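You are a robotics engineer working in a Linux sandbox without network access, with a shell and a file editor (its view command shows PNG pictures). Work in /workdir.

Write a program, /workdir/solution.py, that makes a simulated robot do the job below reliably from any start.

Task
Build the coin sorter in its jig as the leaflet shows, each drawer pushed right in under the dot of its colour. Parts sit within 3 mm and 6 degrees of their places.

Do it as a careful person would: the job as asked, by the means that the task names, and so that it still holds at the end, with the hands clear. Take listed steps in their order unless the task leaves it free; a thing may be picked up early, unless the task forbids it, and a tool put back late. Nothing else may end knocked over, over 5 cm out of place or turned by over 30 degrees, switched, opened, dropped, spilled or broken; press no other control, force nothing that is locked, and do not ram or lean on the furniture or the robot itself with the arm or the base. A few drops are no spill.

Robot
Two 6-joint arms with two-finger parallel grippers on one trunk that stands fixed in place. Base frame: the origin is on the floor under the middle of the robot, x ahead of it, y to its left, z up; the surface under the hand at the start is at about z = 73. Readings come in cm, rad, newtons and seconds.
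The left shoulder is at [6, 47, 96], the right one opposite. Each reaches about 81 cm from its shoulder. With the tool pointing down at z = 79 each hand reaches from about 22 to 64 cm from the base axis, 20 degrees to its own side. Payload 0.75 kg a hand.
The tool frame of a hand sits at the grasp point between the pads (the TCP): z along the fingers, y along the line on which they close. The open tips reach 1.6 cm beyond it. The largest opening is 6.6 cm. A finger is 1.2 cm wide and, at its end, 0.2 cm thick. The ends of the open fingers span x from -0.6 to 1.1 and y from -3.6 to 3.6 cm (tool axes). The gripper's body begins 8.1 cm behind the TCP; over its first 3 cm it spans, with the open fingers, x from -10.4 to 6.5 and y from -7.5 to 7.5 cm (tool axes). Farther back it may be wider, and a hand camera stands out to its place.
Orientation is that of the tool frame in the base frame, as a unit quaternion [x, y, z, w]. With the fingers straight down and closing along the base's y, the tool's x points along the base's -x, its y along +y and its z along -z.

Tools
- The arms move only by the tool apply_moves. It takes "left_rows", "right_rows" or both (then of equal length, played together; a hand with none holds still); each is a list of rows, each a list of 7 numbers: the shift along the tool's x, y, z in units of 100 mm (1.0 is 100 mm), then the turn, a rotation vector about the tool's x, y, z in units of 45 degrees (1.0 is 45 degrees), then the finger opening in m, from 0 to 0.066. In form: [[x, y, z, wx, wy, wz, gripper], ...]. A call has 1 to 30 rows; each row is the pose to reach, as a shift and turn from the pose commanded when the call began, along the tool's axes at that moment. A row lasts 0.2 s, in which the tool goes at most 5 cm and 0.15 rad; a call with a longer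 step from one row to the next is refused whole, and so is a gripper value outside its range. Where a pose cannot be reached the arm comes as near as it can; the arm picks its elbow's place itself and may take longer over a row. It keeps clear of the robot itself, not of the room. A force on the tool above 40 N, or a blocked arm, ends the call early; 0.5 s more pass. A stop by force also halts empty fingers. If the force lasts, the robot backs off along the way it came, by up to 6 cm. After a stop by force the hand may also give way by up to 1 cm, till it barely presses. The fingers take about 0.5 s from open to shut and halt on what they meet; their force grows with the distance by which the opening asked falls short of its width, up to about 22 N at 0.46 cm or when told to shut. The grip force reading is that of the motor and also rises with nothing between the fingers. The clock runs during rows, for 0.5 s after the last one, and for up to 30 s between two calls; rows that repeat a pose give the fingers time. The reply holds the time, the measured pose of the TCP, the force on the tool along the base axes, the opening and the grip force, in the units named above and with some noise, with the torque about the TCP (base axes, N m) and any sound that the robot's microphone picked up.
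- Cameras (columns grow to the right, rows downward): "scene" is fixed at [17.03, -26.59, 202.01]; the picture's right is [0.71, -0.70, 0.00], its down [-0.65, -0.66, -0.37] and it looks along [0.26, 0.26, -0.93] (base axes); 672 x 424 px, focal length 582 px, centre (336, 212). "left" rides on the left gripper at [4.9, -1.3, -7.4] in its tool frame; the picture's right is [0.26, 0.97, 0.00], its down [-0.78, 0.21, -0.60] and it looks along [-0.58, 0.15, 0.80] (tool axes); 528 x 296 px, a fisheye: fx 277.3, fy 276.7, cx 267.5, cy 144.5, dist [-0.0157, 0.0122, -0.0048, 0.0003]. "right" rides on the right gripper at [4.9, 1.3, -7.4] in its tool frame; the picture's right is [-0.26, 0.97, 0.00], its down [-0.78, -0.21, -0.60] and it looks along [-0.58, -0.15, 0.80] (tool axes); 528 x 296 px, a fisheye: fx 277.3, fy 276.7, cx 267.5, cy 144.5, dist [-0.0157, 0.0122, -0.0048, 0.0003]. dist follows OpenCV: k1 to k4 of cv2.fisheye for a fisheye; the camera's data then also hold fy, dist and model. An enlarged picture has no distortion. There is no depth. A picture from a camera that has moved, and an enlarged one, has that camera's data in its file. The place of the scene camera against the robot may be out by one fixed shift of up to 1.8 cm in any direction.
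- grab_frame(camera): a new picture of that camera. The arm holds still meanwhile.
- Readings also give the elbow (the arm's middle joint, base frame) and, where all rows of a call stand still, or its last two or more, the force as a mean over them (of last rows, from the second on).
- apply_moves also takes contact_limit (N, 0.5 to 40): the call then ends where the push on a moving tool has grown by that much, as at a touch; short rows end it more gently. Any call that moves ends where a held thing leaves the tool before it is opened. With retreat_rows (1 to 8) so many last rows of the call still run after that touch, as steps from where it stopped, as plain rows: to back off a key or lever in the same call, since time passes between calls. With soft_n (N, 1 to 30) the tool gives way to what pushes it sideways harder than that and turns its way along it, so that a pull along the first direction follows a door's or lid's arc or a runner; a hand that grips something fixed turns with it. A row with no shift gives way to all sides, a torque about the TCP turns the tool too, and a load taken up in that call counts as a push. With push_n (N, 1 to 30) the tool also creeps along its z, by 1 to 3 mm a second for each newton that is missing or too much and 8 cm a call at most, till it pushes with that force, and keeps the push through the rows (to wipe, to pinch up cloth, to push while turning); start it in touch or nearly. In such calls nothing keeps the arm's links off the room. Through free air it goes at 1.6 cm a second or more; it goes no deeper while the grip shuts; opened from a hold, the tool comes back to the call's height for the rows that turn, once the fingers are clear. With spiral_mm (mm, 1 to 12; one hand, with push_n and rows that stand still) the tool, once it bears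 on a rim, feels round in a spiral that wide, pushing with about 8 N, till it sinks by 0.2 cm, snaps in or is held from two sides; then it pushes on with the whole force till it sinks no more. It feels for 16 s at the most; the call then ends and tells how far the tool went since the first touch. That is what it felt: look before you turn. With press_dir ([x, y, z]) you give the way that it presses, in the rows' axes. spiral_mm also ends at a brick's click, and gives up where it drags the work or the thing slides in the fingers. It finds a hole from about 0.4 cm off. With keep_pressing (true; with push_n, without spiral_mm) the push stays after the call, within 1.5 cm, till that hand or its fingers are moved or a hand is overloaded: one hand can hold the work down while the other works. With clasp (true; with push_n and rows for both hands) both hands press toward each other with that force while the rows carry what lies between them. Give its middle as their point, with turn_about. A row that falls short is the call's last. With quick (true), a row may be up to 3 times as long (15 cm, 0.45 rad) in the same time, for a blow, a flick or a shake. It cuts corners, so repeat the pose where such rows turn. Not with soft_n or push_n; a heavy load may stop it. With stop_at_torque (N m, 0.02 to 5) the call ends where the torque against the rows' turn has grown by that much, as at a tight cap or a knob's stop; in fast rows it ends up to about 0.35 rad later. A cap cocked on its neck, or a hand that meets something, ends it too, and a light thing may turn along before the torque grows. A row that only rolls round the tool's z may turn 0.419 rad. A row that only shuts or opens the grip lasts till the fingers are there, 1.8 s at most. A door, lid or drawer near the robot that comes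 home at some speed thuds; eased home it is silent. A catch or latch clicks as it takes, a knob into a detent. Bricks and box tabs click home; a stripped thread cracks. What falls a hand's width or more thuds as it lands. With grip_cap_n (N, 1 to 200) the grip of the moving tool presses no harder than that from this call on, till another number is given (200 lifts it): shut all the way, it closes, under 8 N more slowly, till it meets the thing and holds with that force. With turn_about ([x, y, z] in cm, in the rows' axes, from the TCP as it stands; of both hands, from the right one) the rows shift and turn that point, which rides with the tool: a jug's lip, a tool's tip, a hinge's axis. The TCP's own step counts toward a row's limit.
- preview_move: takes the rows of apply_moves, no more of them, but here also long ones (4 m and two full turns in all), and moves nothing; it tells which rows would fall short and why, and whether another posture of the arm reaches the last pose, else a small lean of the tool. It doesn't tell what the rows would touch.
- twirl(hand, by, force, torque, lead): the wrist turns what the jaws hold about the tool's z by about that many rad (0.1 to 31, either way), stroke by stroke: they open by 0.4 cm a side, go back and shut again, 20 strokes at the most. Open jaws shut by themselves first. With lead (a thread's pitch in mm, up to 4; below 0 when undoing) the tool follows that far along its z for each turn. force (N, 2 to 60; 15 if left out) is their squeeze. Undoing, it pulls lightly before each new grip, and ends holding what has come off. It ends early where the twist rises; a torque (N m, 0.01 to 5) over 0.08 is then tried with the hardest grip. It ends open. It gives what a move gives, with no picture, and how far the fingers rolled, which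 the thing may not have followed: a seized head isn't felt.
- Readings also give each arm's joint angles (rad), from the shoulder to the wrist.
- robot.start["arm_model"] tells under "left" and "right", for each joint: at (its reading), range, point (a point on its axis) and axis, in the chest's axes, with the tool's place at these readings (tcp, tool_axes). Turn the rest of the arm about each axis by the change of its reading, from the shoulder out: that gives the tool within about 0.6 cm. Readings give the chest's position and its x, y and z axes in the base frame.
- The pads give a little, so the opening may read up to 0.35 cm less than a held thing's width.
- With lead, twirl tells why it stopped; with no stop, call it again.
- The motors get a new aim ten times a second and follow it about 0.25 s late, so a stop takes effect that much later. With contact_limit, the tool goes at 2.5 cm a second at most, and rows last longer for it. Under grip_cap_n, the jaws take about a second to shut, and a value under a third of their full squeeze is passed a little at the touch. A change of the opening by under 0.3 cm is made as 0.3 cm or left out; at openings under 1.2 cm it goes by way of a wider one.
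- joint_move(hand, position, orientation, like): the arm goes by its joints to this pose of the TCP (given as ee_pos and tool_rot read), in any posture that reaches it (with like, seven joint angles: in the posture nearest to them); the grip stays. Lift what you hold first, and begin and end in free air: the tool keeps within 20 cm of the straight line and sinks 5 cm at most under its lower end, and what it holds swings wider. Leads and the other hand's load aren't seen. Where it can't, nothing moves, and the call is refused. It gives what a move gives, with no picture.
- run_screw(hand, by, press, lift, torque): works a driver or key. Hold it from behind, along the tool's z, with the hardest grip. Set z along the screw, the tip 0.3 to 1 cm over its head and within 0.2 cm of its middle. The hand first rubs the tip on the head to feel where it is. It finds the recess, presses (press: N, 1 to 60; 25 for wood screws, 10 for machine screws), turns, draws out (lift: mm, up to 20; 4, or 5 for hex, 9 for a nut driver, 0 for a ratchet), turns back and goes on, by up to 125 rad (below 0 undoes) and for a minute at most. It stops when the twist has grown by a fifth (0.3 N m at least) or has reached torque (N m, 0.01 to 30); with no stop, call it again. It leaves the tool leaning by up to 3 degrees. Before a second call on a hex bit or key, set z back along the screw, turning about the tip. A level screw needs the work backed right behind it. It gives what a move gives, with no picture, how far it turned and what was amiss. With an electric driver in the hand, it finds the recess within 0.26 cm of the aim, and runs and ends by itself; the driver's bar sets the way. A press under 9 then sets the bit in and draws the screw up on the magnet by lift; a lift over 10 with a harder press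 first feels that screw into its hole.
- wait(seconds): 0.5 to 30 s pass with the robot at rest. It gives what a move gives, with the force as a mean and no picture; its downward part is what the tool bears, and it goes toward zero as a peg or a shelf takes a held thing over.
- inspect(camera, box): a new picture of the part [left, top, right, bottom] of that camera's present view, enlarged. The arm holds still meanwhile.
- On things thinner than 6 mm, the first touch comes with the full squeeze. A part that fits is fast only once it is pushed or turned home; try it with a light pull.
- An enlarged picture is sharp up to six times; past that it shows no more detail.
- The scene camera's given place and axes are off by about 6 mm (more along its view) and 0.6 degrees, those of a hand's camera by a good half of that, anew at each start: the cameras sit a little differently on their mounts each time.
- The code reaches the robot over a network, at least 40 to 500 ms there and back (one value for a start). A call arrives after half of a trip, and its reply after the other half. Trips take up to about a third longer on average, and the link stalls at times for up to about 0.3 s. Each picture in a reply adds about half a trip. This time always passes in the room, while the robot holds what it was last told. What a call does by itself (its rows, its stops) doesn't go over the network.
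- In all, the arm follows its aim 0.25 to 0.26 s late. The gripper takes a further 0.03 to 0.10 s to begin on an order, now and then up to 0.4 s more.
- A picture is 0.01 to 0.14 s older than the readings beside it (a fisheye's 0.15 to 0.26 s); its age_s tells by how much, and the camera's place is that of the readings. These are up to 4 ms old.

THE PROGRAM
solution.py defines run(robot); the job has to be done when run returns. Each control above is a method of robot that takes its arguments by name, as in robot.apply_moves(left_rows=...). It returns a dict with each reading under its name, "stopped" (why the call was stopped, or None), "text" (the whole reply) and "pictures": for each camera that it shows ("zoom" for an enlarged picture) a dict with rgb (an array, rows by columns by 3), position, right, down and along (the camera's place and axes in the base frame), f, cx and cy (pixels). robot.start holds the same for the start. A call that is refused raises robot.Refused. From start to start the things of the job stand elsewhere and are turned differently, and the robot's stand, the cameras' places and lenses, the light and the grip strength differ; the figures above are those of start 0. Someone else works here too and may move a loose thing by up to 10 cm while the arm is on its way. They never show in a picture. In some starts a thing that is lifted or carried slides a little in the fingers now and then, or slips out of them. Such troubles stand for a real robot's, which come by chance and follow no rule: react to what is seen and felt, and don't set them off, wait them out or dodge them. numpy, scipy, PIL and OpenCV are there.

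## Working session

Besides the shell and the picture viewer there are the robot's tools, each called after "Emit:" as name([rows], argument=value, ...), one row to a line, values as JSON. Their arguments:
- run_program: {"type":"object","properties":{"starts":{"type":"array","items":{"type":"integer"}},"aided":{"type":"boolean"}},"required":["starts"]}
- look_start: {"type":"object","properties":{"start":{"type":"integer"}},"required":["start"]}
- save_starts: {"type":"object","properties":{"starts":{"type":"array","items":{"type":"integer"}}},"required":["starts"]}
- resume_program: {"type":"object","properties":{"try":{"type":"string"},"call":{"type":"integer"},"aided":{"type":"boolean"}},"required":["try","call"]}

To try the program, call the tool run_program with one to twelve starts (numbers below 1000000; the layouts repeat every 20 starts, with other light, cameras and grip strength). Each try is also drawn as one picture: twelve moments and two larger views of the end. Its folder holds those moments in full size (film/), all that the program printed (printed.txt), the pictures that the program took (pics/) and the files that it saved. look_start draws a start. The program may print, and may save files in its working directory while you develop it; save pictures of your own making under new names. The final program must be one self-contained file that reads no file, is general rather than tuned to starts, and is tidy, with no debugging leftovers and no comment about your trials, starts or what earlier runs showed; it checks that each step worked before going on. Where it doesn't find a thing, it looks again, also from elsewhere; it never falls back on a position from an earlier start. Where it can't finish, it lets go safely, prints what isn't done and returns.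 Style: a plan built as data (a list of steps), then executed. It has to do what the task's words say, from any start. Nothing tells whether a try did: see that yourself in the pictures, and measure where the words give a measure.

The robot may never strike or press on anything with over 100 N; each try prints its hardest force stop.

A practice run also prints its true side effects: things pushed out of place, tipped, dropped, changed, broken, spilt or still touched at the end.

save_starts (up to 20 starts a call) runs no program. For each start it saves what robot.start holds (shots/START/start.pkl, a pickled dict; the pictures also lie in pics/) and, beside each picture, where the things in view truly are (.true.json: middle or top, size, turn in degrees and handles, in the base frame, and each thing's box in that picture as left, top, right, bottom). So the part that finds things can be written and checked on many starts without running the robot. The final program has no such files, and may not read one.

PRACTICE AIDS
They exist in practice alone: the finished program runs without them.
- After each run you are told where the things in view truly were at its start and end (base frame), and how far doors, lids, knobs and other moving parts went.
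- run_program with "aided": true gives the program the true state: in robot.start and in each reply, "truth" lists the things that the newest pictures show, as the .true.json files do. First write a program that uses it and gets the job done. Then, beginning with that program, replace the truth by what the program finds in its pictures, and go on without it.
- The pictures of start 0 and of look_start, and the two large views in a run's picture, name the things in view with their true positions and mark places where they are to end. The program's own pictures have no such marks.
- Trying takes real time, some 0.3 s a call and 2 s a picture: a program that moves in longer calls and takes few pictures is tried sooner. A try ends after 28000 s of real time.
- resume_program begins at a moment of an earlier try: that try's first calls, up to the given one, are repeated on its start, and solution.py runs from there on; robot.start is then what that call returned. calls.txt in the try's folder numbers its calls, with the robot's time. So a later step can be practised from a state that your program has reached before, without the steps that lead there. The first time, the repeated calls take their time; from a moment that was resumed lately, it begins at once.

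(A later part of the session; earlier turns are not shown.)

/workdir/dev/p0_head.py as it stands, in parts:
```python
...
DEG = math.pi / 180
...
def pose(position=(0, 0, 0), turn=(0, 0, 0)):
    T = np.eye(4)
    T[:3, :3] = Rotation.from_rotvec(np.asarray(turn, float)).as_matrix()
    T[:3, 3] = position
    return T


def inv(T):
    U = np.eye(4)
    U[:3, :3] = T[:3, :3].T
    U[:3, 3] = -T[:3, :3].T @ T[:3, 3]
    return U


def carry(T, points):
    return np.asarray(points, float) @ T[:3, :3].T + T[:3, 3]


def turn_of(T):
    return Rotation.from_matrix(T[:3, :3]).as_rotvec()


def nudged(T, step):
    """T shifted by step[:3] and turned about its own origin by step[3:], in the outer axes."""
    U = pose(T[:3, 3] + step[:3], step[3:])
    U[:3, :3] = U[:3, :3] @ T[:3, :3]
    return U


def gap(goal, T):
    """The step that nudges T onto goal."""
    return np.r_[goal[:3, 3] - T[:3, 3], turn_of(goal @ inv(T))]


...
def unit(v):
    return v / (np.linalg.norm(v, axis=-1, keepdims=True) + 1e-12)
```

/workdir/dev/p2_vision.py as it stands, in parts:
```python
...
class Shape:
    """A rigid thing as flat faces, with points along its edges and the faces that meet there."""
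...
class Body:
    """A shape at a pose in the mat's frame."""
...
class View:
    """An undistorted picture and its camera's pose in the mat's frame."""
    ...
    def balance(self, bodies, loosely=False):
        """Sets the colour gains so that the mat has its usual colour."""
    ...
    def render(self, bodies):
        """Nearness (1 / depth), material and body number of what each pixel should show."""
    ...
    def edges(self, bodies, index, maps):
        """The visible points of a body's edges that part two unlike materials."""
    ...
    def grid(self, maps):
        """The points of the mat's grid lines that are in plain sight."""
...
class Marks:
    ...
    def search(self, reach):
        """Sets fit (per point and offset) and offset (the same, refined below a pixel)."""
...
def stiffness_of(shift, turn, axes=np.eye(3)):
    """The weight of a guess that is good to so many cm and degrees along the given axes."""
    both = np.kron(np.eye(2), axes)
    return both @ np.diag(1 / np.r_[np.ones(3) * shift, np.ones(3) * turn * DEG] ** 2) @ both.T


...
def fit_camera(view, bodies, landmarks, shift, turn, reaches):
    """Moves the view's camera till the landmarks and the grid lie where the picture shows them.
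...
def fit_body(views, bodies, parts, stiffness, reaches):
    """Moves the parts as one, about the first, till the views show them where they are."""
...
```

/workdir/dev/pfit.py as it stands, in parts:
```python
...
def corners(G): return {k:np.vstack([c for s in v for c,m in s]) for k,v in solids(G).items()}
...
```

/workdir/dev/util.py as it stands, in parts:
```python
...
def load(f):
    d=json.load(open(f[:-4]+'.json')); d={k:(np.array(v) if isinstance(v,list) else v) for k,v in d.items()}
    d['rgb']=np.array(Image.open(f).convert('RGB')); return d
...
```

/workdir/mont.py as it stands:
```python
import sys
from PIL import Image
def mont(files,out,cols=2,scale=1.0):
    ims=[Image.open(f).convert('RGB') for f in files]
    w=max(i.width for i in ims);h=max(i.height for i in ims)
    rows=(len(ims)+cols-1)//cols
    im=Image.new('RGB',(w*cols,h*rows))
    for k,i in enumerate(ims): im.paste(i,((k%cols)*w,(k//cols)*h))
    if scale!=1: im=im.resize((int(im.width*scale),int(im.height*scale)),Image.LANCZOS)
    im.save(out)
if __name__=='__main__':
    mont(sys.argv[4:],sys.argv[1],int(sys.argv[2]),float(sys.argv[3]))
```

View /workdir/pics/a.png

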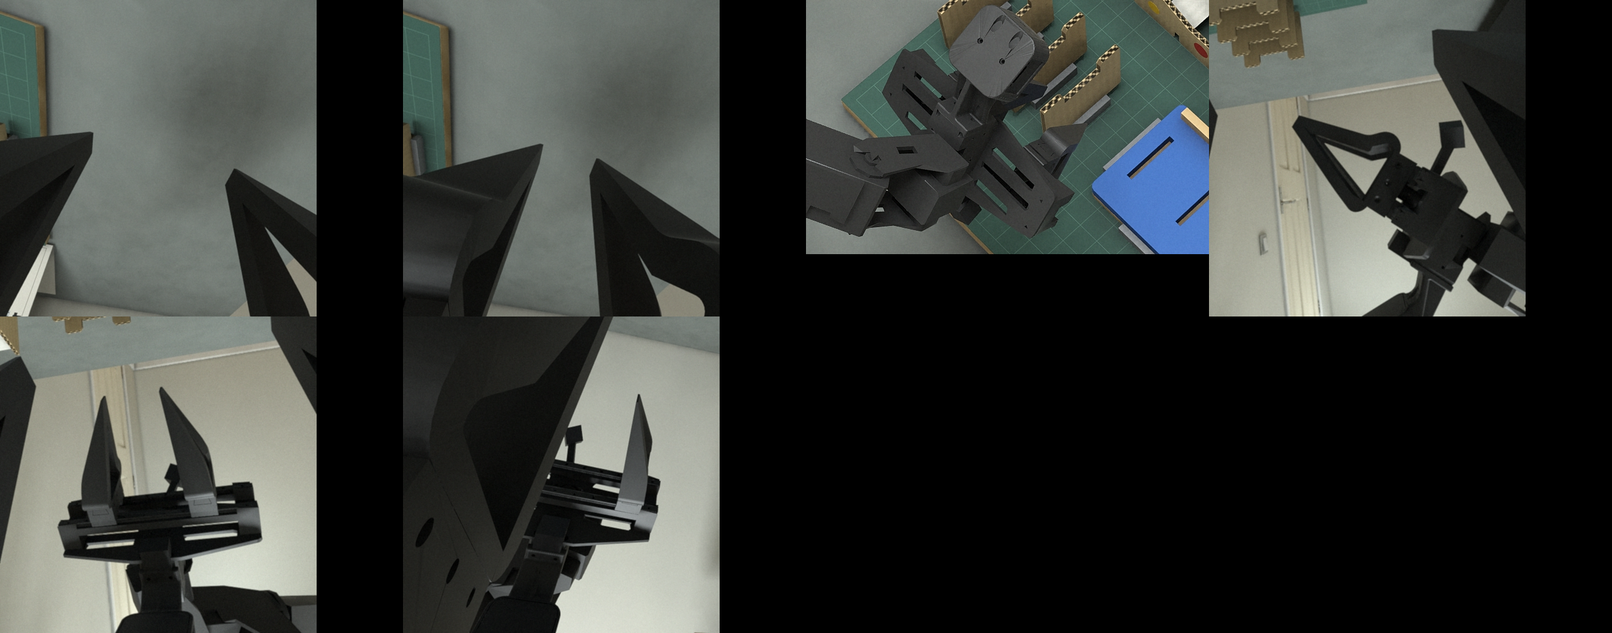

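```bash
cd /workdir/dev; cat > p1_shapes.py <<'E'


# ---------------------------------------------------------------- materials

OTHER, MAT, BLUE, DARKBLUE, SLOT, CARD, FLUTE, WOOD, GREY, RED, YELLOW, WHITE, RAMP, BLACK, SHADE = range(15)
MAT_RGB = (75, 100, 92)
# Ranges of warmth, greenness and log brightness, once the mat has been brought to MAT_RGB.
LOOKS = {
    OTHER: ((-.03, .05), (-.03, .04), (0, 1.5)),
    MAT: ((-.10, -.03), (.10, .19), (-.9, .4)),
    BLUE: ((-.42, -.2), (-.17, -.04), (-.1, 1)),
    DARKBLUE: ((-.5, -.13), (-.2, 0), (-1.6, -.45)),
    SLOT: ((-.5, .25), (-.25, .1), (-4, -.6)),
    CARD: ((.1, .25), (-.02, .07), (-1.3, .8)),
    FLUTE: ((.05, .25), (-.02, .08), (-1.6, .9)),
    WOOD: ((.07, .25), (-.02, .07), (-.5, 1.2)),
    GREY: ((-.04, .03), (-.04, .03), (-1.2, .8)),
    RED: ((.25, .8), (-.8, -.2), (-2, .6)),
    YELLOW: ((.29, .6), (.03, .25), (-1.2, .8)),
    WHITE: ((-.02, .06), (-.03, .04), (-.6, 1.2)),
    RAMP: ((-.03, .05), (-.03, .03), (.2, 1.3)),
    BLACK: ((-.08, .08), (-.06, .06), (-3, -.75)),
    SHADE: ((.03, .3), (-.05, .08), (-3, 0)),
}
FAMILY = np.arange(len(LOOKS))
FAMILY[[FLUTE, WOOD, SHADE]] = CARD
FAMILY[[WHITE, RAMP, GREY]] = OTHER


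# ---------------------------------------------------------------- solids, as lists of (corners, material)

def flat(outline, axis, level):
    return np.insert(np.asarray(outline, float), axis, level, axis=1)


def normal_of(corners):
    return unit(np.cross(corners, np.roll(corners, -1, 0)).sum(0))


def facing(corners, direction):
    return corners if normal_of(corners) @ direction > 0 else corners[::-1]


def loft(rings, face, rim=None):
    if normal_of(rings[0]) @ (rings[-1].mean(0) - rings[0].mean(0)) < 0:
        rings = [ring[::-1] for ring in rings]
    sides = [(np.array([a[k - 1], a[k], b[k], b[k - 1]]), face if rim is None else rim)
             for a, b in zip(rings, rings[1:]) for k in range(len(a))]
    return [(rings[0][::-1], face), (rings[-1], face)] + sides


def plate(outline, axis, low, high, face, rim=None):
    return loft([flat(outline, axis, low), flat(outline, axis, high)], face, rim)


def decal(outline, axis, level, side, material):
    return [(facing(flat(outline, axis, level + 0.003 * side), side * np.eye(3)[axis]), material)]


def rect(a0, a1, b0, b1):
    return [(a0, b0), (a1, b0), (a1, b1), (a0, b1)]


def block(x0, x1, y0, y1, height, material):
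    return plate(rect(x0, x1, y0, y1), 2, 0, height, material)


def circle(a, b, radius, count=16):
    return [(a + radius * math.cos(t), b + radius * math.sin(t)) for t in np.arange(count) * 2 * math.pi / count]


def rounded(a, b, radius):
    return [(sa * (a - radius) + radius * math.cos(t), sb * (b - radius) + radius * math.sin(t))
            for k, (sa, sb) in enumerate(((1, 1), (-1, 1), (-1, -1), (1, -1)))
            for t in (k + np.arange(4) / 3) * math.pi / 2]


# ---------------------------------------------------------------- the kit (x: to the rail, y: to the high end)

SLOTS = (8.7, 2.9, -2.9, -8.7)
DOTS = {WHITE: (5.8, 0.62), YELLOW: (0.0, 0.71), RED: (-5.8, 0.83)}  # place along the chute, radius
DECK, RAIL, TAB, NOTCH_FLOOR, NOTCH_DEPTH = 1.8, 4.37, 1.1, 6.5, 1.2
JIG_ON_MAT = pose((-1, 0, 0))
GRID = np.array([(x - .02, y, 0, 0, 1, 0) for x in range(-15, 16, 2) for y in np.arange(-30.8, 31, .4)
                 if abs(y % 2 - 1) > .3]
                + [(x, y - .03, 0, 1, 0, 0) for y in range(-31, 32, 2) for x in np.arange(-14.8, 15, .4)
                   if abs(x % 2 - 1) > .3])


def mat_solids():
    return [[(flat(rect(-16, 16, -32, 32), 2, 0), MAT)]]


def plinth_solids():
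    outline = rounded(5.5, 10.5, 0.6)
    return ([plate(outline, 2, 0, 0.65, SHADE), plate(outline, 2, 0.65, DECK, BLUE, DARKBLUE),
             plate(rect(RAIL, 5.08, -9.5, 9.5), 2, DECK, 3.0, WOOD)]
            + [decal(rect(-2.53, 2.53, y - 0.28, y + 0.28), 2, DECK, 1, SLOT) for y in SLOTS])


def jig_solids():
    return ([block(5.55 * s, 6.13 * s, -6.3, 6.3, 1.0, GREY) for s in (1, -1)]
            + [block(-3.27, 3.27, 10.57 * s, 11.15 * s, 1.0, GREY) for s in (1, -1)])


def rack_solids():
    return [block(-2.5, 2.5, 0.285 * s, 0.86 * s, 1.4, GREY) for s in (1, -1)]


def wall_solids():
    half = [(2.3, 0), (2.5, 0.4), (2.5, TAB), (4.3, TAB), (4.3, 7.9), (2.25, 7.9), (2.05, 7.5), (2.05, NOTCH_FLOOR)]
    return [plate(half + [(-x, z) for x, z in half[::-1]], 1, -0.25, 0.25, CARD, FLUTE)]


def chute_top(y):
    return 3.8 + max(y + 4.08, 0) * 0.4


def chute_solids():
    side = [(10.3, 0)] + [(y, chute_top(y)) for y in (10.3, -4.08, -10.3)] + [(-10.3, 0)]
    for y in SLOTS[::-1]:
        notch = [(0.47, 0), (0.29, 0.4), (0.29, NOTCH_DEPTH)]
        side += [(y - a, z) for a, z in notch] + [(y + a, z) for a, z in notch[::-1]]
    solids = [plate(side, 0, x, x + 0.5, CARD, FLUTE) for x in (-2.0, 1.5)]
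    solids.append(plate(rect(-1.5, 1.5, 1.4, 3.8), 1, -10.3, -9.8, CARD, FLUTE))
    for ends in ((10.3, 7.19), (4.58, 1.54), (-1.31, -4.16)):
        ramp = [(y, chute_top(y) - 0.855) for y in ends] + [(y, chute_top(y) - 1.055) for y in ends[::-1]]
        solids.append(plate(ramp, 0, -1.5, 1.5, RAMP))
    return solids + [decal(circle(y, 2.17, radius), 0, x, s, colour) for colour, (y, radius) in DOTS.items()
                     for x, s in ((-2.0, -1), (-1.5, 1), (1.5, -1), (2.0, 1))]


def drawer_solids(colour):
    knob = [flat(circle(0, 2.0, radius, 10), 0, -4 - out) for radius, out in ((0.5, 0), (0.71, 0.95), (0.57, 1.3))]
    return ([plate(rect(-4, 4, -2.55, 2.55), 2, 0, 0.3, colour, SHADE), loft(knob, WOOD)]
            + [plate(rect(-4, 3.7, 0.3, 3.6), 1, y, y + 0.3, colour, FLUTE) for y in (-2.55, 2.25)]
            + [plate(rect(-2.25, 2.25, 0.3, 3.6), 0, x, x + 0.3, colour, FLUTE) for x in (-4, 3.7)])


def finger_solids(side):
    sections = ((1.48, -0.1, 0.9, 0, 0.17), (-4, -2.14, 1.92, 0.55, 2.6), (-8, -2.7, 2, 1, 2.6))
    blade = [flat(rect(x0, x1, side * y0, side * y1), 2, z) for z, x0, x1, y0, y1 in sections]
    return [loft(blade, BLACK), plate(circle(1.92, -5.11, 0.85, 12), 1, side * 0.78, side * 2.6, BLACK)]
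E
cat > p3_arm.py <<'E'


# ---------------------------------------------------------------- arms

class Trouble(Exception):
    """A step did not go as planned."""


def pose_in(reply, side):
    T = np.eye(4)
    T[:3, :3] = Rotation.from_quat(reply[side + "_tool_rot"]).as_matrix()
    T[:3, 3] = reply[side + "_ee_pos"]
    return T


def camera_pose(picture):
    T = np.eye(4)
    T[:3, :3] = Rotation.from_matrix(np.array([picture[k] for k in ("right", "down", "along")]).T).as_matrix()
    T[:3, 3] = picture["position"]
    return T


class Chain:
    """The six joints of an arm, in the base frame."""
    USED = [0, 1, 3, 4, 5, 6]
    HAND, STRETCH = 20.0, 60.1  # wrist to grasp point; shoulder to wrist with a straight arm

    def __init__(self, start, side):
        model = start["arm_model"][side]
        chest = camera_pose(dict(zip(("right", "down", "along"), start["chest axes"]), position=start["chest position"]))
        self.zero, self.limits = (np.array(model[k])[self.USED] for k in ("at", "range"))
        self.points = carry(chest, np.array(model["point"])[self.USED])
        self.axes = unit(np.array(model["axis"])[self.USED]) @ chest[:3, :3].T
        self.tool = chest @ camera_pose(dict(zip(("right", "down", "along"), model["tool_axes"]), position=model["tcp"]))
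        self.shoulder = self.points[1]

    def forward(self, joints):
        """The tool's pose, and its rates per joint."""
        turns = Rotation.from_rotvec(self.axes * (joints - self.zero)[:, None]).as_matrix()
        R, shift, axes, points = np.eye(3), np.zeros(3), [], []
        for turn, point, axis in zip(turns, self.points, self.axes):
            axes.append(R @ axis)
            points.append(R @ point + shift)
            R = R @ turn
            shift = points[-1] - R @ point
        T = np.eye(4)
        T[:3, :3], T[:3, 3] = R @ self.tool[:3, :3], R @ self.tool[:3, 3] + shift
        return T, np.hstack([np.cross(axes, T[:3, 3] - np.array(points)), axes]).T

    def stretch(self, T):
        return np.linalg.norm(T[:3, 3] - self.HAND * T[:3, 2] - self.shoulder)

    def solve(self, goal, joints):
        """The joints for a pose, from joints near them; None where there are none."""
        if self.stretch(goal) > self.STRETCH - 0.15:
            return None
        for _ in range(40):
            T, rates = self.forward(joints)
            step = np.linalg.solve(rates.T @ rates + 1e-5 * np.eye(6), rates.T @ gap(goal, T))
            joints = joints + step * min(1, 0.3 / (abs(step).max() + 1e-9))
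            if abs(step).max() < 1e-3:
                return joints
        return None

    def allows(self, joints, margin=0.0):
        return joints is not None and bool(((joints > self.limits[:, 0] + margin)
                                            & (joints < self.limits[:, 1] - margin)).all())


class Arm:
    """One arm. Its poses are those of the true tool in the mat's frame."""
    # How far the command has to lead each joint before it turns backward or forward (rad).
    LEAD = np.array([[-.003, -.028, -.011, -.004, -.005, -.004], [.003, .007, .007, .003, .003, .005]])

    def __init__(self, robot, side):
        self.robot, self.side = robot, side
        self.chain = Chain(robot.start, side)
        self.base = np.eye(4)           # the base in the mat's frame
        self.error = np.zeros(6)        # the nudge from the tool as read to the true one
        self.mount = np.eye(4)          # the correction of the camera's place on the hand
        self.gains = None
        self.held, self.hold = None, None
        self.opening = robot.start[side + "_width"]
        self.lead = self.LEAD.mean(0)
        self.note(robot.start)
        self.lens = inv(self.read) @ camera_pose(robot.start["pictures"][side])

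    def note(self, reply):
        self.read = pose_in(reply, self.side)
        self.width, self.force = reply[self.side + "_width"], np.array(reply[self.side + "_wrist_force"])
        joints = np.array(reply[self.side + "_joint angles"])[Chain.USED]
        finer = self.chain.solve(self.read, joints)
        self.joints = joints if finer is None or abs(finer - joints).max() > 0.02 else finer

    @property
    def tool(self):
        return nudged(self.base @ self.read, self.error)

    def reading_for(self, tool):
        return inv(self.base) @ nudged(tool, -self.error)

    def track(self, goal, pace):
        """Joint angles along the straight way to the goal; None where it can't be followed."""
        start, joints = self.chain.forward(self.joints)[0], self.joints
        step = gap(self.reading_for(goal), self.read)
        count = max(1, math.ceil(np.linalg.norm(step[:3]) / pace), math.ceil(np.linalg.norm(step[3:]) / 0.1))
        way = []
        for k in range(1, count + 1):
            joints = self.chain.solve(nudged(start, step * k / count), joints)
            if not self.chain.allows(joints):
                return None
            way.append(joints)
        return way

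    def move(self, goal, pace=3.0, pressing=False, rest=1, **options):
        """Goes straight to the goal. Pressing, the goal may lie beyond what the tool touches."""
        way = self.track(goal, pace)
        if way is None:
            raise Trouble(f"the {self.side} arm can't reach that far")
        before, lead, aims = self.joints, self.lead, []
        for joints in way:
            turning = np.clip((joints - before) / 0.001, -1, 1)
            lead = np.clip(lead, *self.LEAD)
            lead = lead + abs(turning) * (np.where(turning > 0, self.LEAD[1], self.LEAD[0]) - lead)
            aims.append(joints + lead)
            before = joints
        before = self.joints
        reply = self.play(aims, rest, **options)
        if not pressing or reply["stopped"]:
            followed = (self.joints - before) * np.sign(turning) > 0.004
            self.lead = np.clip(np.where(followed, lead, self.lead), *self.LEAD)
        return reply

    def play(self, aims, rest, **options):
        """Sends joint aims as rows, in as few calls as they fit in."""
        last = self.chain.forward(self.joints + self.lead)[0]
        poses = [last]
        for aim in aims:
            step = gap(self.chain.forward(aim)[0], poses[-1])
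            count = math.ceil(max(np.linalg.norm(step[:3]) / 4.5, np.linalg.norm(step[3:]) / 0.14, 1e-6))
            poses += [nudged(poses[-1], step * k / count) for k in range(1, count + 1)]
        poses = poses[1:] + poses[-1:] * rest
        while poses:
            steps = [inv(last) @ T for T in poses[:30]]
            rows = [[*map(float, T[:3, 3] / 10), *map(float, turn_of(T) / (45 * DEG)), self.opening / 100] for T in steps]
            reply = self.robot.apply_moves(**{self.side + "_rows": rows}, **options)
            last, poses = poses[len(rows) - 1], [] if reply["stopped"] else poses[30:]
        self.note(reply)
        self.lead = aims[-1] - self.joints
        return reply

    def grip(self, opening):
        self.opening = opening
        self.play([self.joints + self.lead], 3)

    def settle(self, goal, point=(0, 0, 0), within=0.06, tries=5):
        """Moves till the given point of the tool is at its goal; height counts less."""
        for _ in range(tries):
            miss = carry(goal, point) - carry(self.tool, point)
            if np.linalg.norm(miss * (1, 1, 0.3)) < within and np.linalg.norm(gap(goal, self.tool)[3:]) < 0.5 * DEG:
                return
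            self.move(goal, pace=1.5)
E
cat > p4_world.py <<'E'


# ---------------------------------------------------------------- what the robot knows

FINGERS = {side: Shape(*finger_solids(side)) for side in (1, -1)}
DOWN = pose(turn=(0, math.pi, 0))


def hand(position, pitch=0.0, yaw=0.0):
    """A tool pose that leans from straight down toward +x by pitch, and is then turned by yaw (degrees)."""
    return pose(position, Z * yaw * DEG) @ pose(turn=-Y * pitch * DEG) @ DOWN


def raised(T, by):
    return pose(Z * by) @ T


class World:
    """The things on the mat as last seen, and the looks that keep them up to date."""

    def __init__(self, robot):
        self.robot = robot
        self.arms = [Arm(robot, side) for side in ("left", "right")]
        self.mat = Body("mat", Shape(*mat_solids()), np.eye(4))
        self.plinth = Body("plinth", Shape(*plinth_solids()), JIG_ON_MAT)
        self.fixtures = [self.mat, self.plinth, Body("jig", Shape(*jig_solids()), JIG_ON_MAT)]
        self.parts = []

    def fingers(self, arm, tool):
        return [Body("finger", shape, tool @ pose(Y * side * arm.width / 2)) for side, shape in FINGERS.items()]

    def bodies(self, looker=None, tool=None):
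        """All that may be in sight, with what the hands carry brought up to date."""
        found = self.fixtures + self.parts
        for arm in self.arms:
            T = tool if arm is looker else arm.tool
            found = found + self.fingers(arm, T)
            if arm.held:
                arm.held.T = T @ arm.hold
        return found

    def picture(self, arm, target, radius):
        """An undistorted view of the ball round target, and that view's place on the hand."""
        way = carry(inv(arm.tool @ arm.lens), target)
        lens = self.robot.start["pictures"][arm.side]
        height, width = lens["rgb"].shape[:2]
        u, v = (lens["cx"], lens["cy"]) + lens["f"] * math.atan2(math.hypot(*way[:2]), way[2]) * unit(way[:2])
        half = min(lens["f"] * math.atan2(radius, np.linalg.norm(way)), width / 2 - 2)
        u, v = np.clip(u, half, width - 1 - half), np.clip(v, 8, height - 9)
        box = [u - half, v - min(v, height - 1 - v, half), u + half, v + min(v, height - 1 - v, half)]
        picture = self.robot.inspect(camera=arm.side, box=[int(k) for k in box])["pictures"]["zoom"]
        on_hand = arm.mount @ inv(arm.read) @ camera_pose(picture)
        view = View(picture, arm.tool @ on_hand, np.ones(3) if arm.gains is None else arm.gains)
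        view.balance(self.bodies(), loosely=arm.gains is None)
        return view, on_hand

    def look(self, arm, target, radius, doubt=0.4, unsure=()):
        """Looks at the target, and learns from the things at rest where the hand truly is."""
        view, on_hand = self.picture(arm, target, radius)
        landmarks = [body for body in self.fixtures + self.parts
                     if body not in unsure and all(body is not other.held for other in self.arms)]
        reaches = [reach for reach in (60, 30, 14, 7, 4) if reach < max(60 * doubt, 10)]
        view.fit = fit_camera(view, lambda: self.bodies(arm, view.T @ inv(on_hand)), landmarks,
                              doubt, 3 * doubt, reaches)
        arm.error = gap(view.T @ inv(on_hand), arm.base @ arm.read)
        view.balance(self.bodies())
        arm.gains = view.gains
        return view

    def measure(self, body, views, shift, turn, reaches=(14, 7, 4)):
        """Fits a body to the views, from where it is thought to be."""
        fit = fit_body(views, self.bodies(), [body], stiffness_of(shift, turn), reaches)
        for arm in self.arms:
            if arm.held is body:
                arm.hold = inv(arm.tool) @ body.T
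        return fit

    def calibrate(self, arm):
        """Learns from the fingers in its picture how the camera sits on the hand."""
        view, on_hand = self.picture(arm, carry(arm.tool, (0, 0, 0)), 4.5)
        fingers = self.fingers(arm, arm.tool)
        before = fingers[0].T
        fit = fit_body([view], self.fixtures + self.parts + fingers, fingers, stiffness_of(0.3, 0.4), (30, 14, 7, 4))
        true = fingers[0].T @ inv(before) @ arm.tool
        arm.mount = inv(true) @ arm.tool @ arm.mount
        arm.error = gap(true, arm.base @ arm.read)
        return fit
E
cat > dbg.py <<'E'


# ======== DEV ========
import pickle, time, traceback
np.set_printoptions(suppress=True, linewidth=200, precision=2)
LOG = []
def P(T): return f"{T[:3,3]} {turn_of(T)/DEG}"
def G(g): return f"{g[:3]} {g[3:]/DEG}"
def overlay(view, bodies, reach=3):
    im = np.clip(view.rgb*np.float32(view.gains)*1.25, 0, 255).astype(np.uint8); maps = view.render(bodies)
    ms = [view.edges(bodies, k, maps).search(reach) for k, b in enumerate(bodies)]+[view.grid(maps).search(reach)]
    for m in ms:
        ok = ((m.fit*(abs(m.offset) < 1.5)).max(1, initial=0) > .15)
        for (u, v), o in zip(m.uv, ok): cv2.circle(im, (int((u-.5)*8), int((v-.5)*8)), 7, (0, 255, 0) if o else (255, 0, 255), -1, cv2.LINE_AA, 3)
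    return im
COUNT = [0]
def show(w, view, tag):
    COUNT[0] += 1
    bodies = w.bodies()
    im = overlay(view, bodies)
    cv2.putText(im, f"{COUNT[0]} {tag}", (4, 16), 0, .55, (255, 255, 0), 1)
    cv2.imwrite(f"v{COUNT[0]:03d}.jpg", im[..., ::-1], [cv2.IMWRITE_JPEG_QUALITY, 92])
    pickle.dump(dict(tag=tag, rgb=view.rgb.astype(np.uint8), f=view.f, cx=view.centre[0], cy=view.centre[1], T=view.T, gains=view.gains,
                     bodies=[(b.name, b.T) for b in bodies], arms=[(a.tool, a.read, a.joints, a.width, a.mount) for a in w.arms]), open(f"v{COUNT[0]:03d}.pkl", "wb"))
    print(f"  [v{COUNT[0]}] {tag}")
class Spy:
    def __init__(s, robot): s.r = robot; s.start = robot.start; s.Refused = robot.Refused; s.n = 0; s.last = None
    def __getattr__(s, name):
        def call(**kw):
            o = getattr(s.r, name)(**kw); s.n += 1; s.last = o
            LOG.append((name, kw, {k: v for k, v in o.items() if k != 'pictures'}))
            if o.get('stopped') or 'reach' in o['text'] or 'sound' in o['text'] or 'click' in o['text'] or 'thud' in o['text']:
                print('  !! call', s.n, name, o.get('stopped'), '|', ' / '.join(l for l in o['text'].split('\n') if not l.startswith(('left_', 'right_', 'chest', 'time')))[:400])
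            return o
        return call
_move = Arm.move
VERBOSE = [True]
def move(self, goal, *a, **k):
    r = _move(self, goal, *a, **k)
    if VERBOSE[0]: print(f"  #{self.robot.n} {self.side[0]} at {self.tool[:3,3]} miss {G(gap(self.tool, goal))} F {self.force} w {self.width} str {self.chain.stretch(self.read):.1f}")
    return r
Arm.move = move
def dev_world(robot, y0):
    w = World(robot)
    for a in w.arms: a.base = pose((-54, -y0, -75))
    wall, rack = Shape(*wall_solids()), Shape(*rack_solids())
    w.walls = [Body('wall', wall, pose((-2, 16+4.2*k, 0))) for k in range(4)]
    w.fixtures += [Body('rack', rack, b.T) for b in w.walls]
    w.chute = Body('chute', Shape(*chute_solids()), pose((11, 18.5, 0)))
    w.drawers = {c: Body(n, Shape(*drawer_solids(c)), pose(p)) for c, n, p in ((RED, 'red', (-7.5, -17.5, 0)), (WHITE, 'white', (-7.5, -26.5, 0)), (YELLOW, 'yellow', (5.5, -22, 0)))}
    w.parts = w.walls+[w.chute]+list(w.drawers.values())
    return w
def y0_of(robot):
    return [t for t in robot.start['truth'] if t['name'] == 'sorter board'][0]
def run(robot):
    spy = Spy(robot)
    try: experiment(spy)
    except Exception: traceback.print_exc(file=__import__('sys').stdout)
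    pickle.dump(LOG, open('log.pkl', 'wb'))
E
python3 -c "
import json;print(json.load(open('/workdir/shots/3/pics/000_scene.true.json')))" | cut -c1-900
cat > e1.py <<'E'
def experiment(robot):
    w = dev_world(robot, 0)
    L, R = w.arms
    R.move(hand((-20, -30, 25), 20))
    wall = w.walls[0]
    grasp = hand((-1.0, 0, 5.3), 55)
    L.opening = 2.0
    L.move(pose((-6, 0, 12))@wall.T@grasp)
    v = w.look(L, (-1, 12, 0), 25, doubt=1.5); print(v.fit, v.fit.grid, G(L.error)); show(w, v, 'first')
    print(w.calibrate(L), P(L.mount))
    L.move(pose((-4.5, 0, 4))@wall.T@grasp)
    v = w.look(L, carry(wall.T, (0, 0, 3)), 8, doubt=0.6); print(v.fit, v.fit.grid, G(L.error)); show(w, v, 'pre')
    print(w.measure(wall, [v], .1, 1), P(wall.T))
    L.settle(pose((-4.1, 0, 2.9))@wall.T@grasp)
    L.move(wall.T@grasp, pace=1.)
    L.settle(wall.T@grasp)
    v = w.look(L, carry(wall.T, (-2, 0, 2)), 6); print(v.fit, v.fit.grid, G(L.error)); show(w, v, 'at')
    L.grip(0); print('width', L.width, robot.last['left_gripper_force'], P(inv(wall.T@grasp)@L.tool))
    v = w.look(L, carry(wall.T, (-2, 0, 2)), 6); print(v.fit, v.fit.grid, G(L.error)); show(w, v, 'shut')
    L.held, L.hold = wall, inv(L.tool)@wall.T
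    L.move(raised(L.tool, 2), pace=.7)
    L.move(raised(L.tool, 2), pace=1.5)
    v = w.look(L, carry(wall.T, (-2, 0, 2)), 6); print(v.fit, v.fit.grid, G(L.error))
    f = w.measure(wall, [v], .3, 3); print(f, f.doubt[:3], f.doubt[3:]/DEG, P(grasp@L.hold)); show(w, v, 'lifted')
    seat = w.plinth.T@pose((0, SLOTS[0], DECK-TAB))
    L.move(raised(seat, 4)@inv(L.hold))
    for h in (2.5, 1.6):
        L.settle(raised(seat, h)@inv(L.hold), L.hold[:3, 3])
        v = w.look(L, carry(seat, (-1, 0, 2.5)), 7); print(v.fit, v.fit.grid, v.fit.doubt[:3], G(L.error))
        f = w.measure(wall, [v], .1, 1); print(f, f.doubt[:3], f.doubt[3:]/DEG, P(grasp@L.hold), 'rel', P(inv(seat)@wall.T)); show(w, v, 'over')
    R.move(hand((-6, -6, 9), 55, 55))
    v = w.look(R, (-1, 5, 2), 20, doubt=1.5); print(v.fit, v.fit.grid, G(R.error)); show(w, v, 'right')
    v = w.look(R, carry(seat, (0, 0, 4)), 6); print(v.fit, v.fit.grid, G(R.error)); show(w, v, 'right')
    L.settle(raised(seat, 1.4)@inv(L.hold), L.hold[:3, 3])
    for h in (.9, .4, -.1, -.6, -1.2, -2):
        L.move(raised(seat, h)@inv(L.hold), pace=.3, pressing=True)
        print('wall', P(inv(seat)@L.tool@L.hold))
    v = w.look(L, carry(seat, (-1, 0, 2.5)), 7); print(v.fit, v.fit.grid, v.fit.doubt[:3], G(L.error))
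    f = w.measure(wall, [v], .2, 2); print(f, P(grasp@L.hold), 'rel', P(inv(seat)@wall.T)); show(w, v, 'pressed')
    v = w.look(R, carry(seat, (0, 0, 4)), 6); show(w, v, 'right')
E
cat > mk.sh <<'E'
#!/bin/sh
cd /workdir/dev; cat p0_head.py p1_shapes.py p2_vision.py p3_arm.py p4_world.py "$@" > ../solution.py; cd ..; python3 -c "import solution"
E
chmod +x mk.sh; ./mk.sh dbg.py e1.py
```

```text
{'time_s': 0.0, 'things': [{'name': 'sorter wall', 'centre': [52.0, 11.0, 78.9], 'size': [0.5, 8.6, 7.9], 'yaw': -90.0, 'tilt': 0, 'foot_top_z': [75.0, 82.9], 'box': [258, 183, 267, 235]}, {'name': 'sorter wall', 'centre': [52.0, 15.2, 78.9], 'size': [0.5, 8.6, 7.9], 'yaw': -90.0, 'tilt': 0, 'foot_top_z': [75.0, 82.9], 'box': [236, 184, 246, 236]}, {'name': 'sorter wall', 'centre': [52.0, 19.4, 78.9], 'size': [0.5, 8.6, 7.9], 'yaw': -90.0, 'tilt': 0, 'foot_top_z': [75.0, 82.9], 'box': [213, 185, 224, 238]}, {'name': 'sorter wall', 'centre': [52.0, 23.6, 78.9], 'size': [0.5, 8.6, 7.9], 'yaw': -90.0, 'tilt': 0, 'foot_top_z': [75.0, 82.9], 'box': [190, 187, 203, 239]}, {'name': 'coin chute', 'centre': [65.0, 13.5, 79.8], 'size': [20.6, 4.0, 9.6], 'yaw': -90.0, 'tilt': 0, 'foot_top_z': [75.0, 84.6], 'box': [188, 129, 302, 166]}, {'name': 'white coin drawer', 'centre': [45.9, -31.5, 76.8], 's
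```

Emit:
run_program(starts=[0])

```text
start 0: the program ran to its end; ended at 60 s after 42 calls; force stops 0; side effects: sorter wall is still touched; picture: runs/006_start0/film.png
truly, at the start (base frame, cm): sorter wall middle [52.0, 16.0, 78.9], turned -90.0 degrees; sorter wall middle [52.0, 20.2, 78.9], turned -90.0 degrees; sorter wall middle [52.0, 24.4, 78.9], turned -90.0 degrees; sorter wall middle [52.0, 28.6, 78.9], turned -90.0 degrees; coin chute middle [65.0, 18.5, 79.8], turned -90.0 degrees; white coin drawer middle [45.9, -26.5, 76.8], turned -90.0 degrees; yellow coin drawer middle [58.9, -22.0, 76.8], turned -90.0 degrees; red coin drawer middle [45.9, -17.5, 76.8], turned -90.0 degrees; sorter plinth middle [53.0, 0.0, 76.5], turned -90.0 degrees; sorter board middle [54.0, 0.0, 74.7], turned -90.0 degrees
truly, at the end (base frame, cm): sorter wall middle [53.8, 8.1, 80.8], turned -90.0 degrees; sorter wall middle [52.0, 20.2, 78.9], turned -90.0 degrees; sorter wall middle [52.0, 24.4, 78.9], turned -90.0 degrees; sorter wall middle [52.0, 28.6, 78.9], turned -90.0 degrees; coin chute middle [65.0, 18.5, 79.8], turned -90.0 degrees; white coin drawer middle [45.9, -26.5, 76.8], turned -90.0 degrees; yellow coin drawer middle [58.9, -22.0, 76.8], turned -90.0 degrees; red coin drawer middle [45.9, -17.5, 76.8], turned -90.0 degrees; sorter plinth middle [53.0, 0.0, 76.5], turned -90.0 degrees; sorter board middle [54.0, 0.0, 74.7], turned -90.0 degrees; sorter leaflet middle [81.4, 11.8, 86.3], turned -89.0 degrees
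w 0.41 str 48.7
624 points, 86% 110 points, 97% [0.01 0.01 0.01] [-0.66 -0.23 -0.17] [-2.28 -0.44  1.2 ]
43 points, 74% [0.07 0.01 0.05] [0.25 0.5  0.28] [-0.38  0.14 -0.07] [ 0.19  1.9  -0.15] rel [-0.    0.19  2.44] [-0.22 -0.26  0.5 ]
  [v6] over
  #28 l at [-1.75  8.46  7.85] miss [ 0.04 -0.13  0.2 ] [-0.   -0.01  0.1 ] F [-5.8  6.   2.9] w 0.41 str 48.9
  #29 l at [-1.94  8.71  7.34] miss [-0.15  0.12 -0.31] [ 0.16  0.35 -0.21] F [0.3 0.1 1.7] w 0.41 str 48.7
  #30 l at [-1.79  8.61  7.59] miss [ 0.    0.02 -0.06] [ 0.01 -0.01 -0.16] F [-3.8  5.6  1. ] w 0.41 str 48.8
537 points, 82% 89 points, 87% [0.   0.01 0.01] [-0.65 -0.22 -0.17] [-2.26 -0.4   1.23]
37 points, 56% [0.06 0.01 0.04] [0.27 0.65 0.24] [-0.38  0.12 -0.07] [ 0.1   1.97 -0.29] rel [0.02 0.03 1.54] [-0.07  0.11 -0.27]
  [v7] over
  !! call 32 apply_moves None | right hand out of reach, approached as far as the arm can: row 9 (row 9: the arm can't take that pose from this posture; short by 0.6 cm and 0.017 rad) / right joints allow a turn about the tool's z of: [4.363, -3.142]
  #32 r at [ -9.64 -12.41  12.97] miss [-3.64 -6.41  3.97] [ -5.57   8.53 -14.87] F [-5.4 -5.   2.8] w 6.6 str 37.9
654 points, 82% 275 points, 75% [-0.48  0.61  0.44] [-0.83 -2.18  2.75]
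  [v8] right
407 points, 90% 18 points, 100% [-0.43  0.59  0.39] [-0.98 -2.28  2.87]
  [v9] right
  #35 l at [-1.67  8.36  7.37] miss [ 0.14 -0.22  0.42] [-0.23 -0.45  0.3 ] F [-4.5  7.1  2.6] w 0.41 str 49.1
wall [ 0.18 -0.24  1.32] [-0.23 -0.45  0.3 ]
  #36 l at [-1.65  8.37  7.34] miss [ 0.16 -0.21  0.89] [-0.38 -0.91  0.35] F [ 0.1 -2.9  6.9] w 0.41 str 49.0
wall [ 0.24 -0.24  1.3 ] [-0.38 -0.91  0.35]
  #37 l at [-1.58  8.37  7.31] miss [ 0.23 -0.21  1.36] [-0.31 -1.32  0.01] F [ 0.6  0.  10.1] w 0.41 str 49.0
wall [ 0.35 -0.24  1.28] [-0.31 -1.32  0.01]
  #38 l at [-1.41  8.29  7.2 ] miss [ 0.4  -0.29  1.75] [-0.42 -1.48  0.21] F [-7.   6.7 12.5] w 0.41 str 49.1
wall [ 0.53 -0.33  1.17] [-0.42 -1.48  0.21]
  #39 l at [-1.29  8.21  7.2 ] miss [ 0.52 -0.37  2.35] [-0.5  -2.25 -0.08] F [-3.7  5.2 15.7] w 0.41 str 49.1
wall [ 0.73 -0.42  1.18] [-0.5  -2.25 -0.08]
  #40 l at [-1.05  8.02  7.2 ] miss [ 0.76 -0.56  3.15] [-0.86 -2.92  0.12] F [-7.2  6.6 19.2] w 0.41 str 49.3
wall [ 1.03 -0.64  1.19] [-0.86 -2.92  0.12]
456 points, 83% 68 points, 79% [0.   0.01 0.01] [-0.7  -0.21 -0.22] [-2.31 -0.34  1.01]
50 points, 69% [-0.45  0.25 -0.08] [ 1.6   4.3  -0.56] rel [ 0.9  -0.51  1.13] [ 0.59 -0.54 -0.34]
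  [v10] pressed
  [v11] right
```

```bash
cd /workdir; cat runs/006_start0/printed.txt | head -60; python3 mont.py pics/a.png 4 0.9 runs/006_start0/v0*.jpg
```

```text
  #1 r at [-20.22 -30.24  25.17] miss [-0.22 -0.24  0.17] [0.21 0.08 0.15] F [5.4 4.7 1.9] w 6.6 str 35.3
  #2 l at [-9.17 16.06 16.94] miss [-0.17  0.06 -0.36] [0.36 0.74 0.06] F [ 1.2 -0.5  2.9] w 2.04 str 39.1
1116 points, 88% 147 points, 91% [-0.22 -0.35 -0.18] [-1.9  -0.2   0.51]
  [v1] first
121 points, 85% [-0.23 -0.04  0.42] [0.5  0.21 0.75]
  #5 l at [-7.24 15.66  9.36] miss [ 0.26 -0.34  0.06] [-0.4  -0.33  0.11] F [-4.8  4.6  3.4] w 2.04 str 39.9
712 points, 82% 133 points, 100% [-0.68 -0.2  -0.17] [-2.12 -0.28  1.42]
  [v2] pre
56 points, 76% [-1.9  16.03 -0.02] [ 0.1   0.24 -0.06]
  #7 l at [-6.88 16.01  8.37] miss [ 0.1  -0.01  0.18] [-0.04 -0.29 -0.23] F [-4.2  4.6  3.2] w 2.04 str 39.9
  #8 l at [-7.01 16.04  8.21] miss [-0.03  0.02  0.02] [ 0.1   0.07 -0.03] F [-1.9  4.   2.5] w 2.04 str 39.9
  #9 l at [-3.07 16.23  5.11] miss [-0.19  0.21 -0.18] [ 0.15  0.22 -0.13] F [-4.9  3.2  4.1] w 2.04 str 42.6
  #10 l at [-2.76 16.    5.27] miss [ 0.12 -0.02 -0.02] [0.21 0.07 0.02] F [-4.2  5.   2.6] w 2.04 str 43.0
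  #11 l at [-2.98 16.19  5.03] miss [-0.1   0.17 -0.26] [0.05 0.23 0.07] F [ 5.8 -4.2 -4.8] w 2.04 str 42.7
  #12 l at [-2.81 15.85  5.44] miss [ 0.07 -0.17  0.15] [-0.1  -0.29  0.13] F [ 0.   1.5 -3.5] w 2.04 str 43.0
  #13 l at [-2.93 16.21  5.16] miss [-0.05  0.19 -0.13] [-0.15  0.32 -0.29] F [ 5.8 -6.  -5.3] w 2.04 str 42.7
  #14 l at [-2.8  15.8   5.48] miss [ 0.08 -0.22  0.19] [-0.05 -0.44  0.29] F [-4.3  4.4  2.2] w 2.04 str 43.1
446 points, 82% 95 points, 90% [-0.67 -0.19 -0.18] [-2.02 -0.34  1.47]
  [v3] at
width 0.41 22.0 [-0.23 -0.21 -0.01] [-0.56 -0.34  0.12]
415 points, 76% 109 points, 94% [-0.66 -0.17 -0.2 ] [-2.18 -0.31  1.35]
  [v4] shut
  #18 l at [-2.93 15.88  7.19] miss [-0.18  0.05 -0.26] [ 0.41  0.51 -0.31] F [ 3.8 -5.1 -5. ] w 0.41 str 42.9
  #19 l at [-2.95 15.89  9.16] miss [-0.02  0.01 -0.03] [ 0.15  0.   -0.05] F [ 5.1 -5.3 -4. ] w 0.41 str 42.9
452 points, 82% 98 points, 99% [-0.58 -0.29 -0.08] [-2.08 -0.34  1.26]
51 points, 91% [0.09 0.01 0.07] [0.25 0.33 0.19] [-0.4   0.16 -0.09] [-0.04  1.75 -0.17]
  [v5] lifted
  #21 l at [-1.44  8.59 10.27] miss [0.32 0.05 0.2 ] [-0.24 -0.3   0.28] F [-4.3  6.7  1.9] w 0.41 str 48.9
  #22 l at [-1.87  8.55  8.45] miss [-0.11  0.01 -0.12] [-0.04  0.21  0.12] F [ 1.  -0.9  2.5] w 0.41 str 48.7
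  #23 l at [-1.61  8.44  8.65] miss [ 0.15 -0.1   0.08] [-0.17 -0.21 -0.34] F [-3.7  3.6 -0.4] w 0.41 str 48.8
  #24 l at [-1.83  8.68  8.38] miss [-0.07  0.14 -0.19] [0.22 0.06 0.13] F [ 5.3 -5.2 -2.6] w 0.41 str 48.7
  #25 l at [-1.73  8.45  8.61] miss [ 0.03 -0.09  0.04] [-0.19  0.21 -0.09] F [-0.3  0.5 -3.2] w 0.41 str 48.8
  #26 l at [-1.74  8.73  8.58] miss [0.02 0.19 0.01] [-0.25 -0.3   0.53] F [ 3.9 -4.1 -1.8] w 0.41 str 48.7
624 points, 86% 110 points, 97% [0.01 0.01 0.01] [-0.66 -0.23 -0.17] [-2.28 -0.44  1.2 ]
43 points, 74% [0.07 0.01 0.05] [0.25 0.5  0.28] [-0.38  0.14 -0.07] [ 0.19  1.9  -0.15] rel [-0.    0.19  2.44] [-0.22 -0.26  0.5 ]
  [v6] over
  #28 l at [-1.75  8.46  7.85] miss [ 0.04 -0.13  0.2 ] [-0.   -0.01  0.1 ] F [-5.8  6.   2.9] w 0.41 str 48.9
  #29 l at [-1.94  8.71  7.34] miss [-0.15  0.12 -0.31] [ 0.16  0.35 -0.21] F [0.3 0.1 1.7] w 0.41 str 48.7
  #30 l at [-1.79  8.61  7.59] miss [ 0.    0.02 -0.06] [ 0.01 -0.01 -0.16] F [-3.8  5.6  1. ] w 0.41 str 48.8
537 points, 82% 89 points, 87% [0.   0.01 0.01] [-0.65 -0.22 -0.17] [-2.26 -0.4   1.23]
37 points, 56% [0.06 0.01 0.04] [0.27 0.65 0.24] [-0.38  0.12 -0.07] [ 0.1   1.97 -0.29] rel [0.02 0.03 1.54] [-0.07  0.11 -0.27]
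  [v7] over
  !! call 32 apply_moves None | right hand out of reach, approached as far as the arm can: row 9 (row 9: the arm can't take that pose from this posture; short by 0.6 cm and 0.017 rad) / right joints allow a turn about the tool's z of: [4.363, -3.142]
  #32 r at [ -9.64 -12.41  12.97] miss [-3.64 -6.41  3.97] [ -5.57   8.53 -14.87] F [-5.4 -5.   2.8] w 6.6 str 37.9
654 points, 82% 275 points, 75% [-0.48  0.61  0.44] [-0.83 -2.18  2.75]
  [v8] right
407 points, 90% 18 points, 100% [-0.43  0.59  0.39] [-0.98 -2.28  2.87]
  [v9] right
  #35 l at [-1.67  8.36  7.37] miss [ 0.14 -0.22  0.42] [-0.23 -0.45  0.3 ] F [-4.5  7.1  2.6] w 0.41 str 49.1
wall [ 0.18 -0.24  1.32] [-0.23 -0.45  0.3 ]
  #36 l at [-1.65  8.37  7.34] miss [ 0.16 -0.21  0.89] [-0.38 -0.91  0.35] F [ 0.1 -2.9  6.9] w 0.41 str 49.0
wall [ 0.24 -0.24  1.3 ] [-0.38 -0.91  0.35]
  #37 l at [-1.58  8.37  7.31] miss [ 0.23 -0.21  1.36] [-0.31 -1.32  0.01] F [ 0.6  0.  10.1] w 0.41 str 49.0
wall [ 0.35 -0.24  1.28] [-0.31 -1.32  0.01]
  #38 l at [-1.41  8.29  7.2 ] miss [ 0.4  -0.29  1.75] [-0.42 -1.48  0.21] F [-7.   6.7 12.5] w 0.41 str 49.1
wall [ 0.53 -0.33  1.17] [-0.42 -1.48  0.21]
  #39 l at [-1.29  8.21  7.2 ] miss [ 0.52 -0.37  2.35] [-0.5  -2.25 -0.08] F [-3.7  5.2 15.7] w 0.41 str 49.1
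wall [ 0.73 -0.42  1.18] [-0.5  -2.25 -0.08]
  #40 l at [-1.05  8.02  7.2 ] miss [ 0.76 -0.56  3.15] [-0.86 -2.92  0.12] F [-7.2  6.6 19.2] w 0.41 str 49.3
wall [ 1.03 -0.64  1.19] [-0.86 -2.92  0.12]
```

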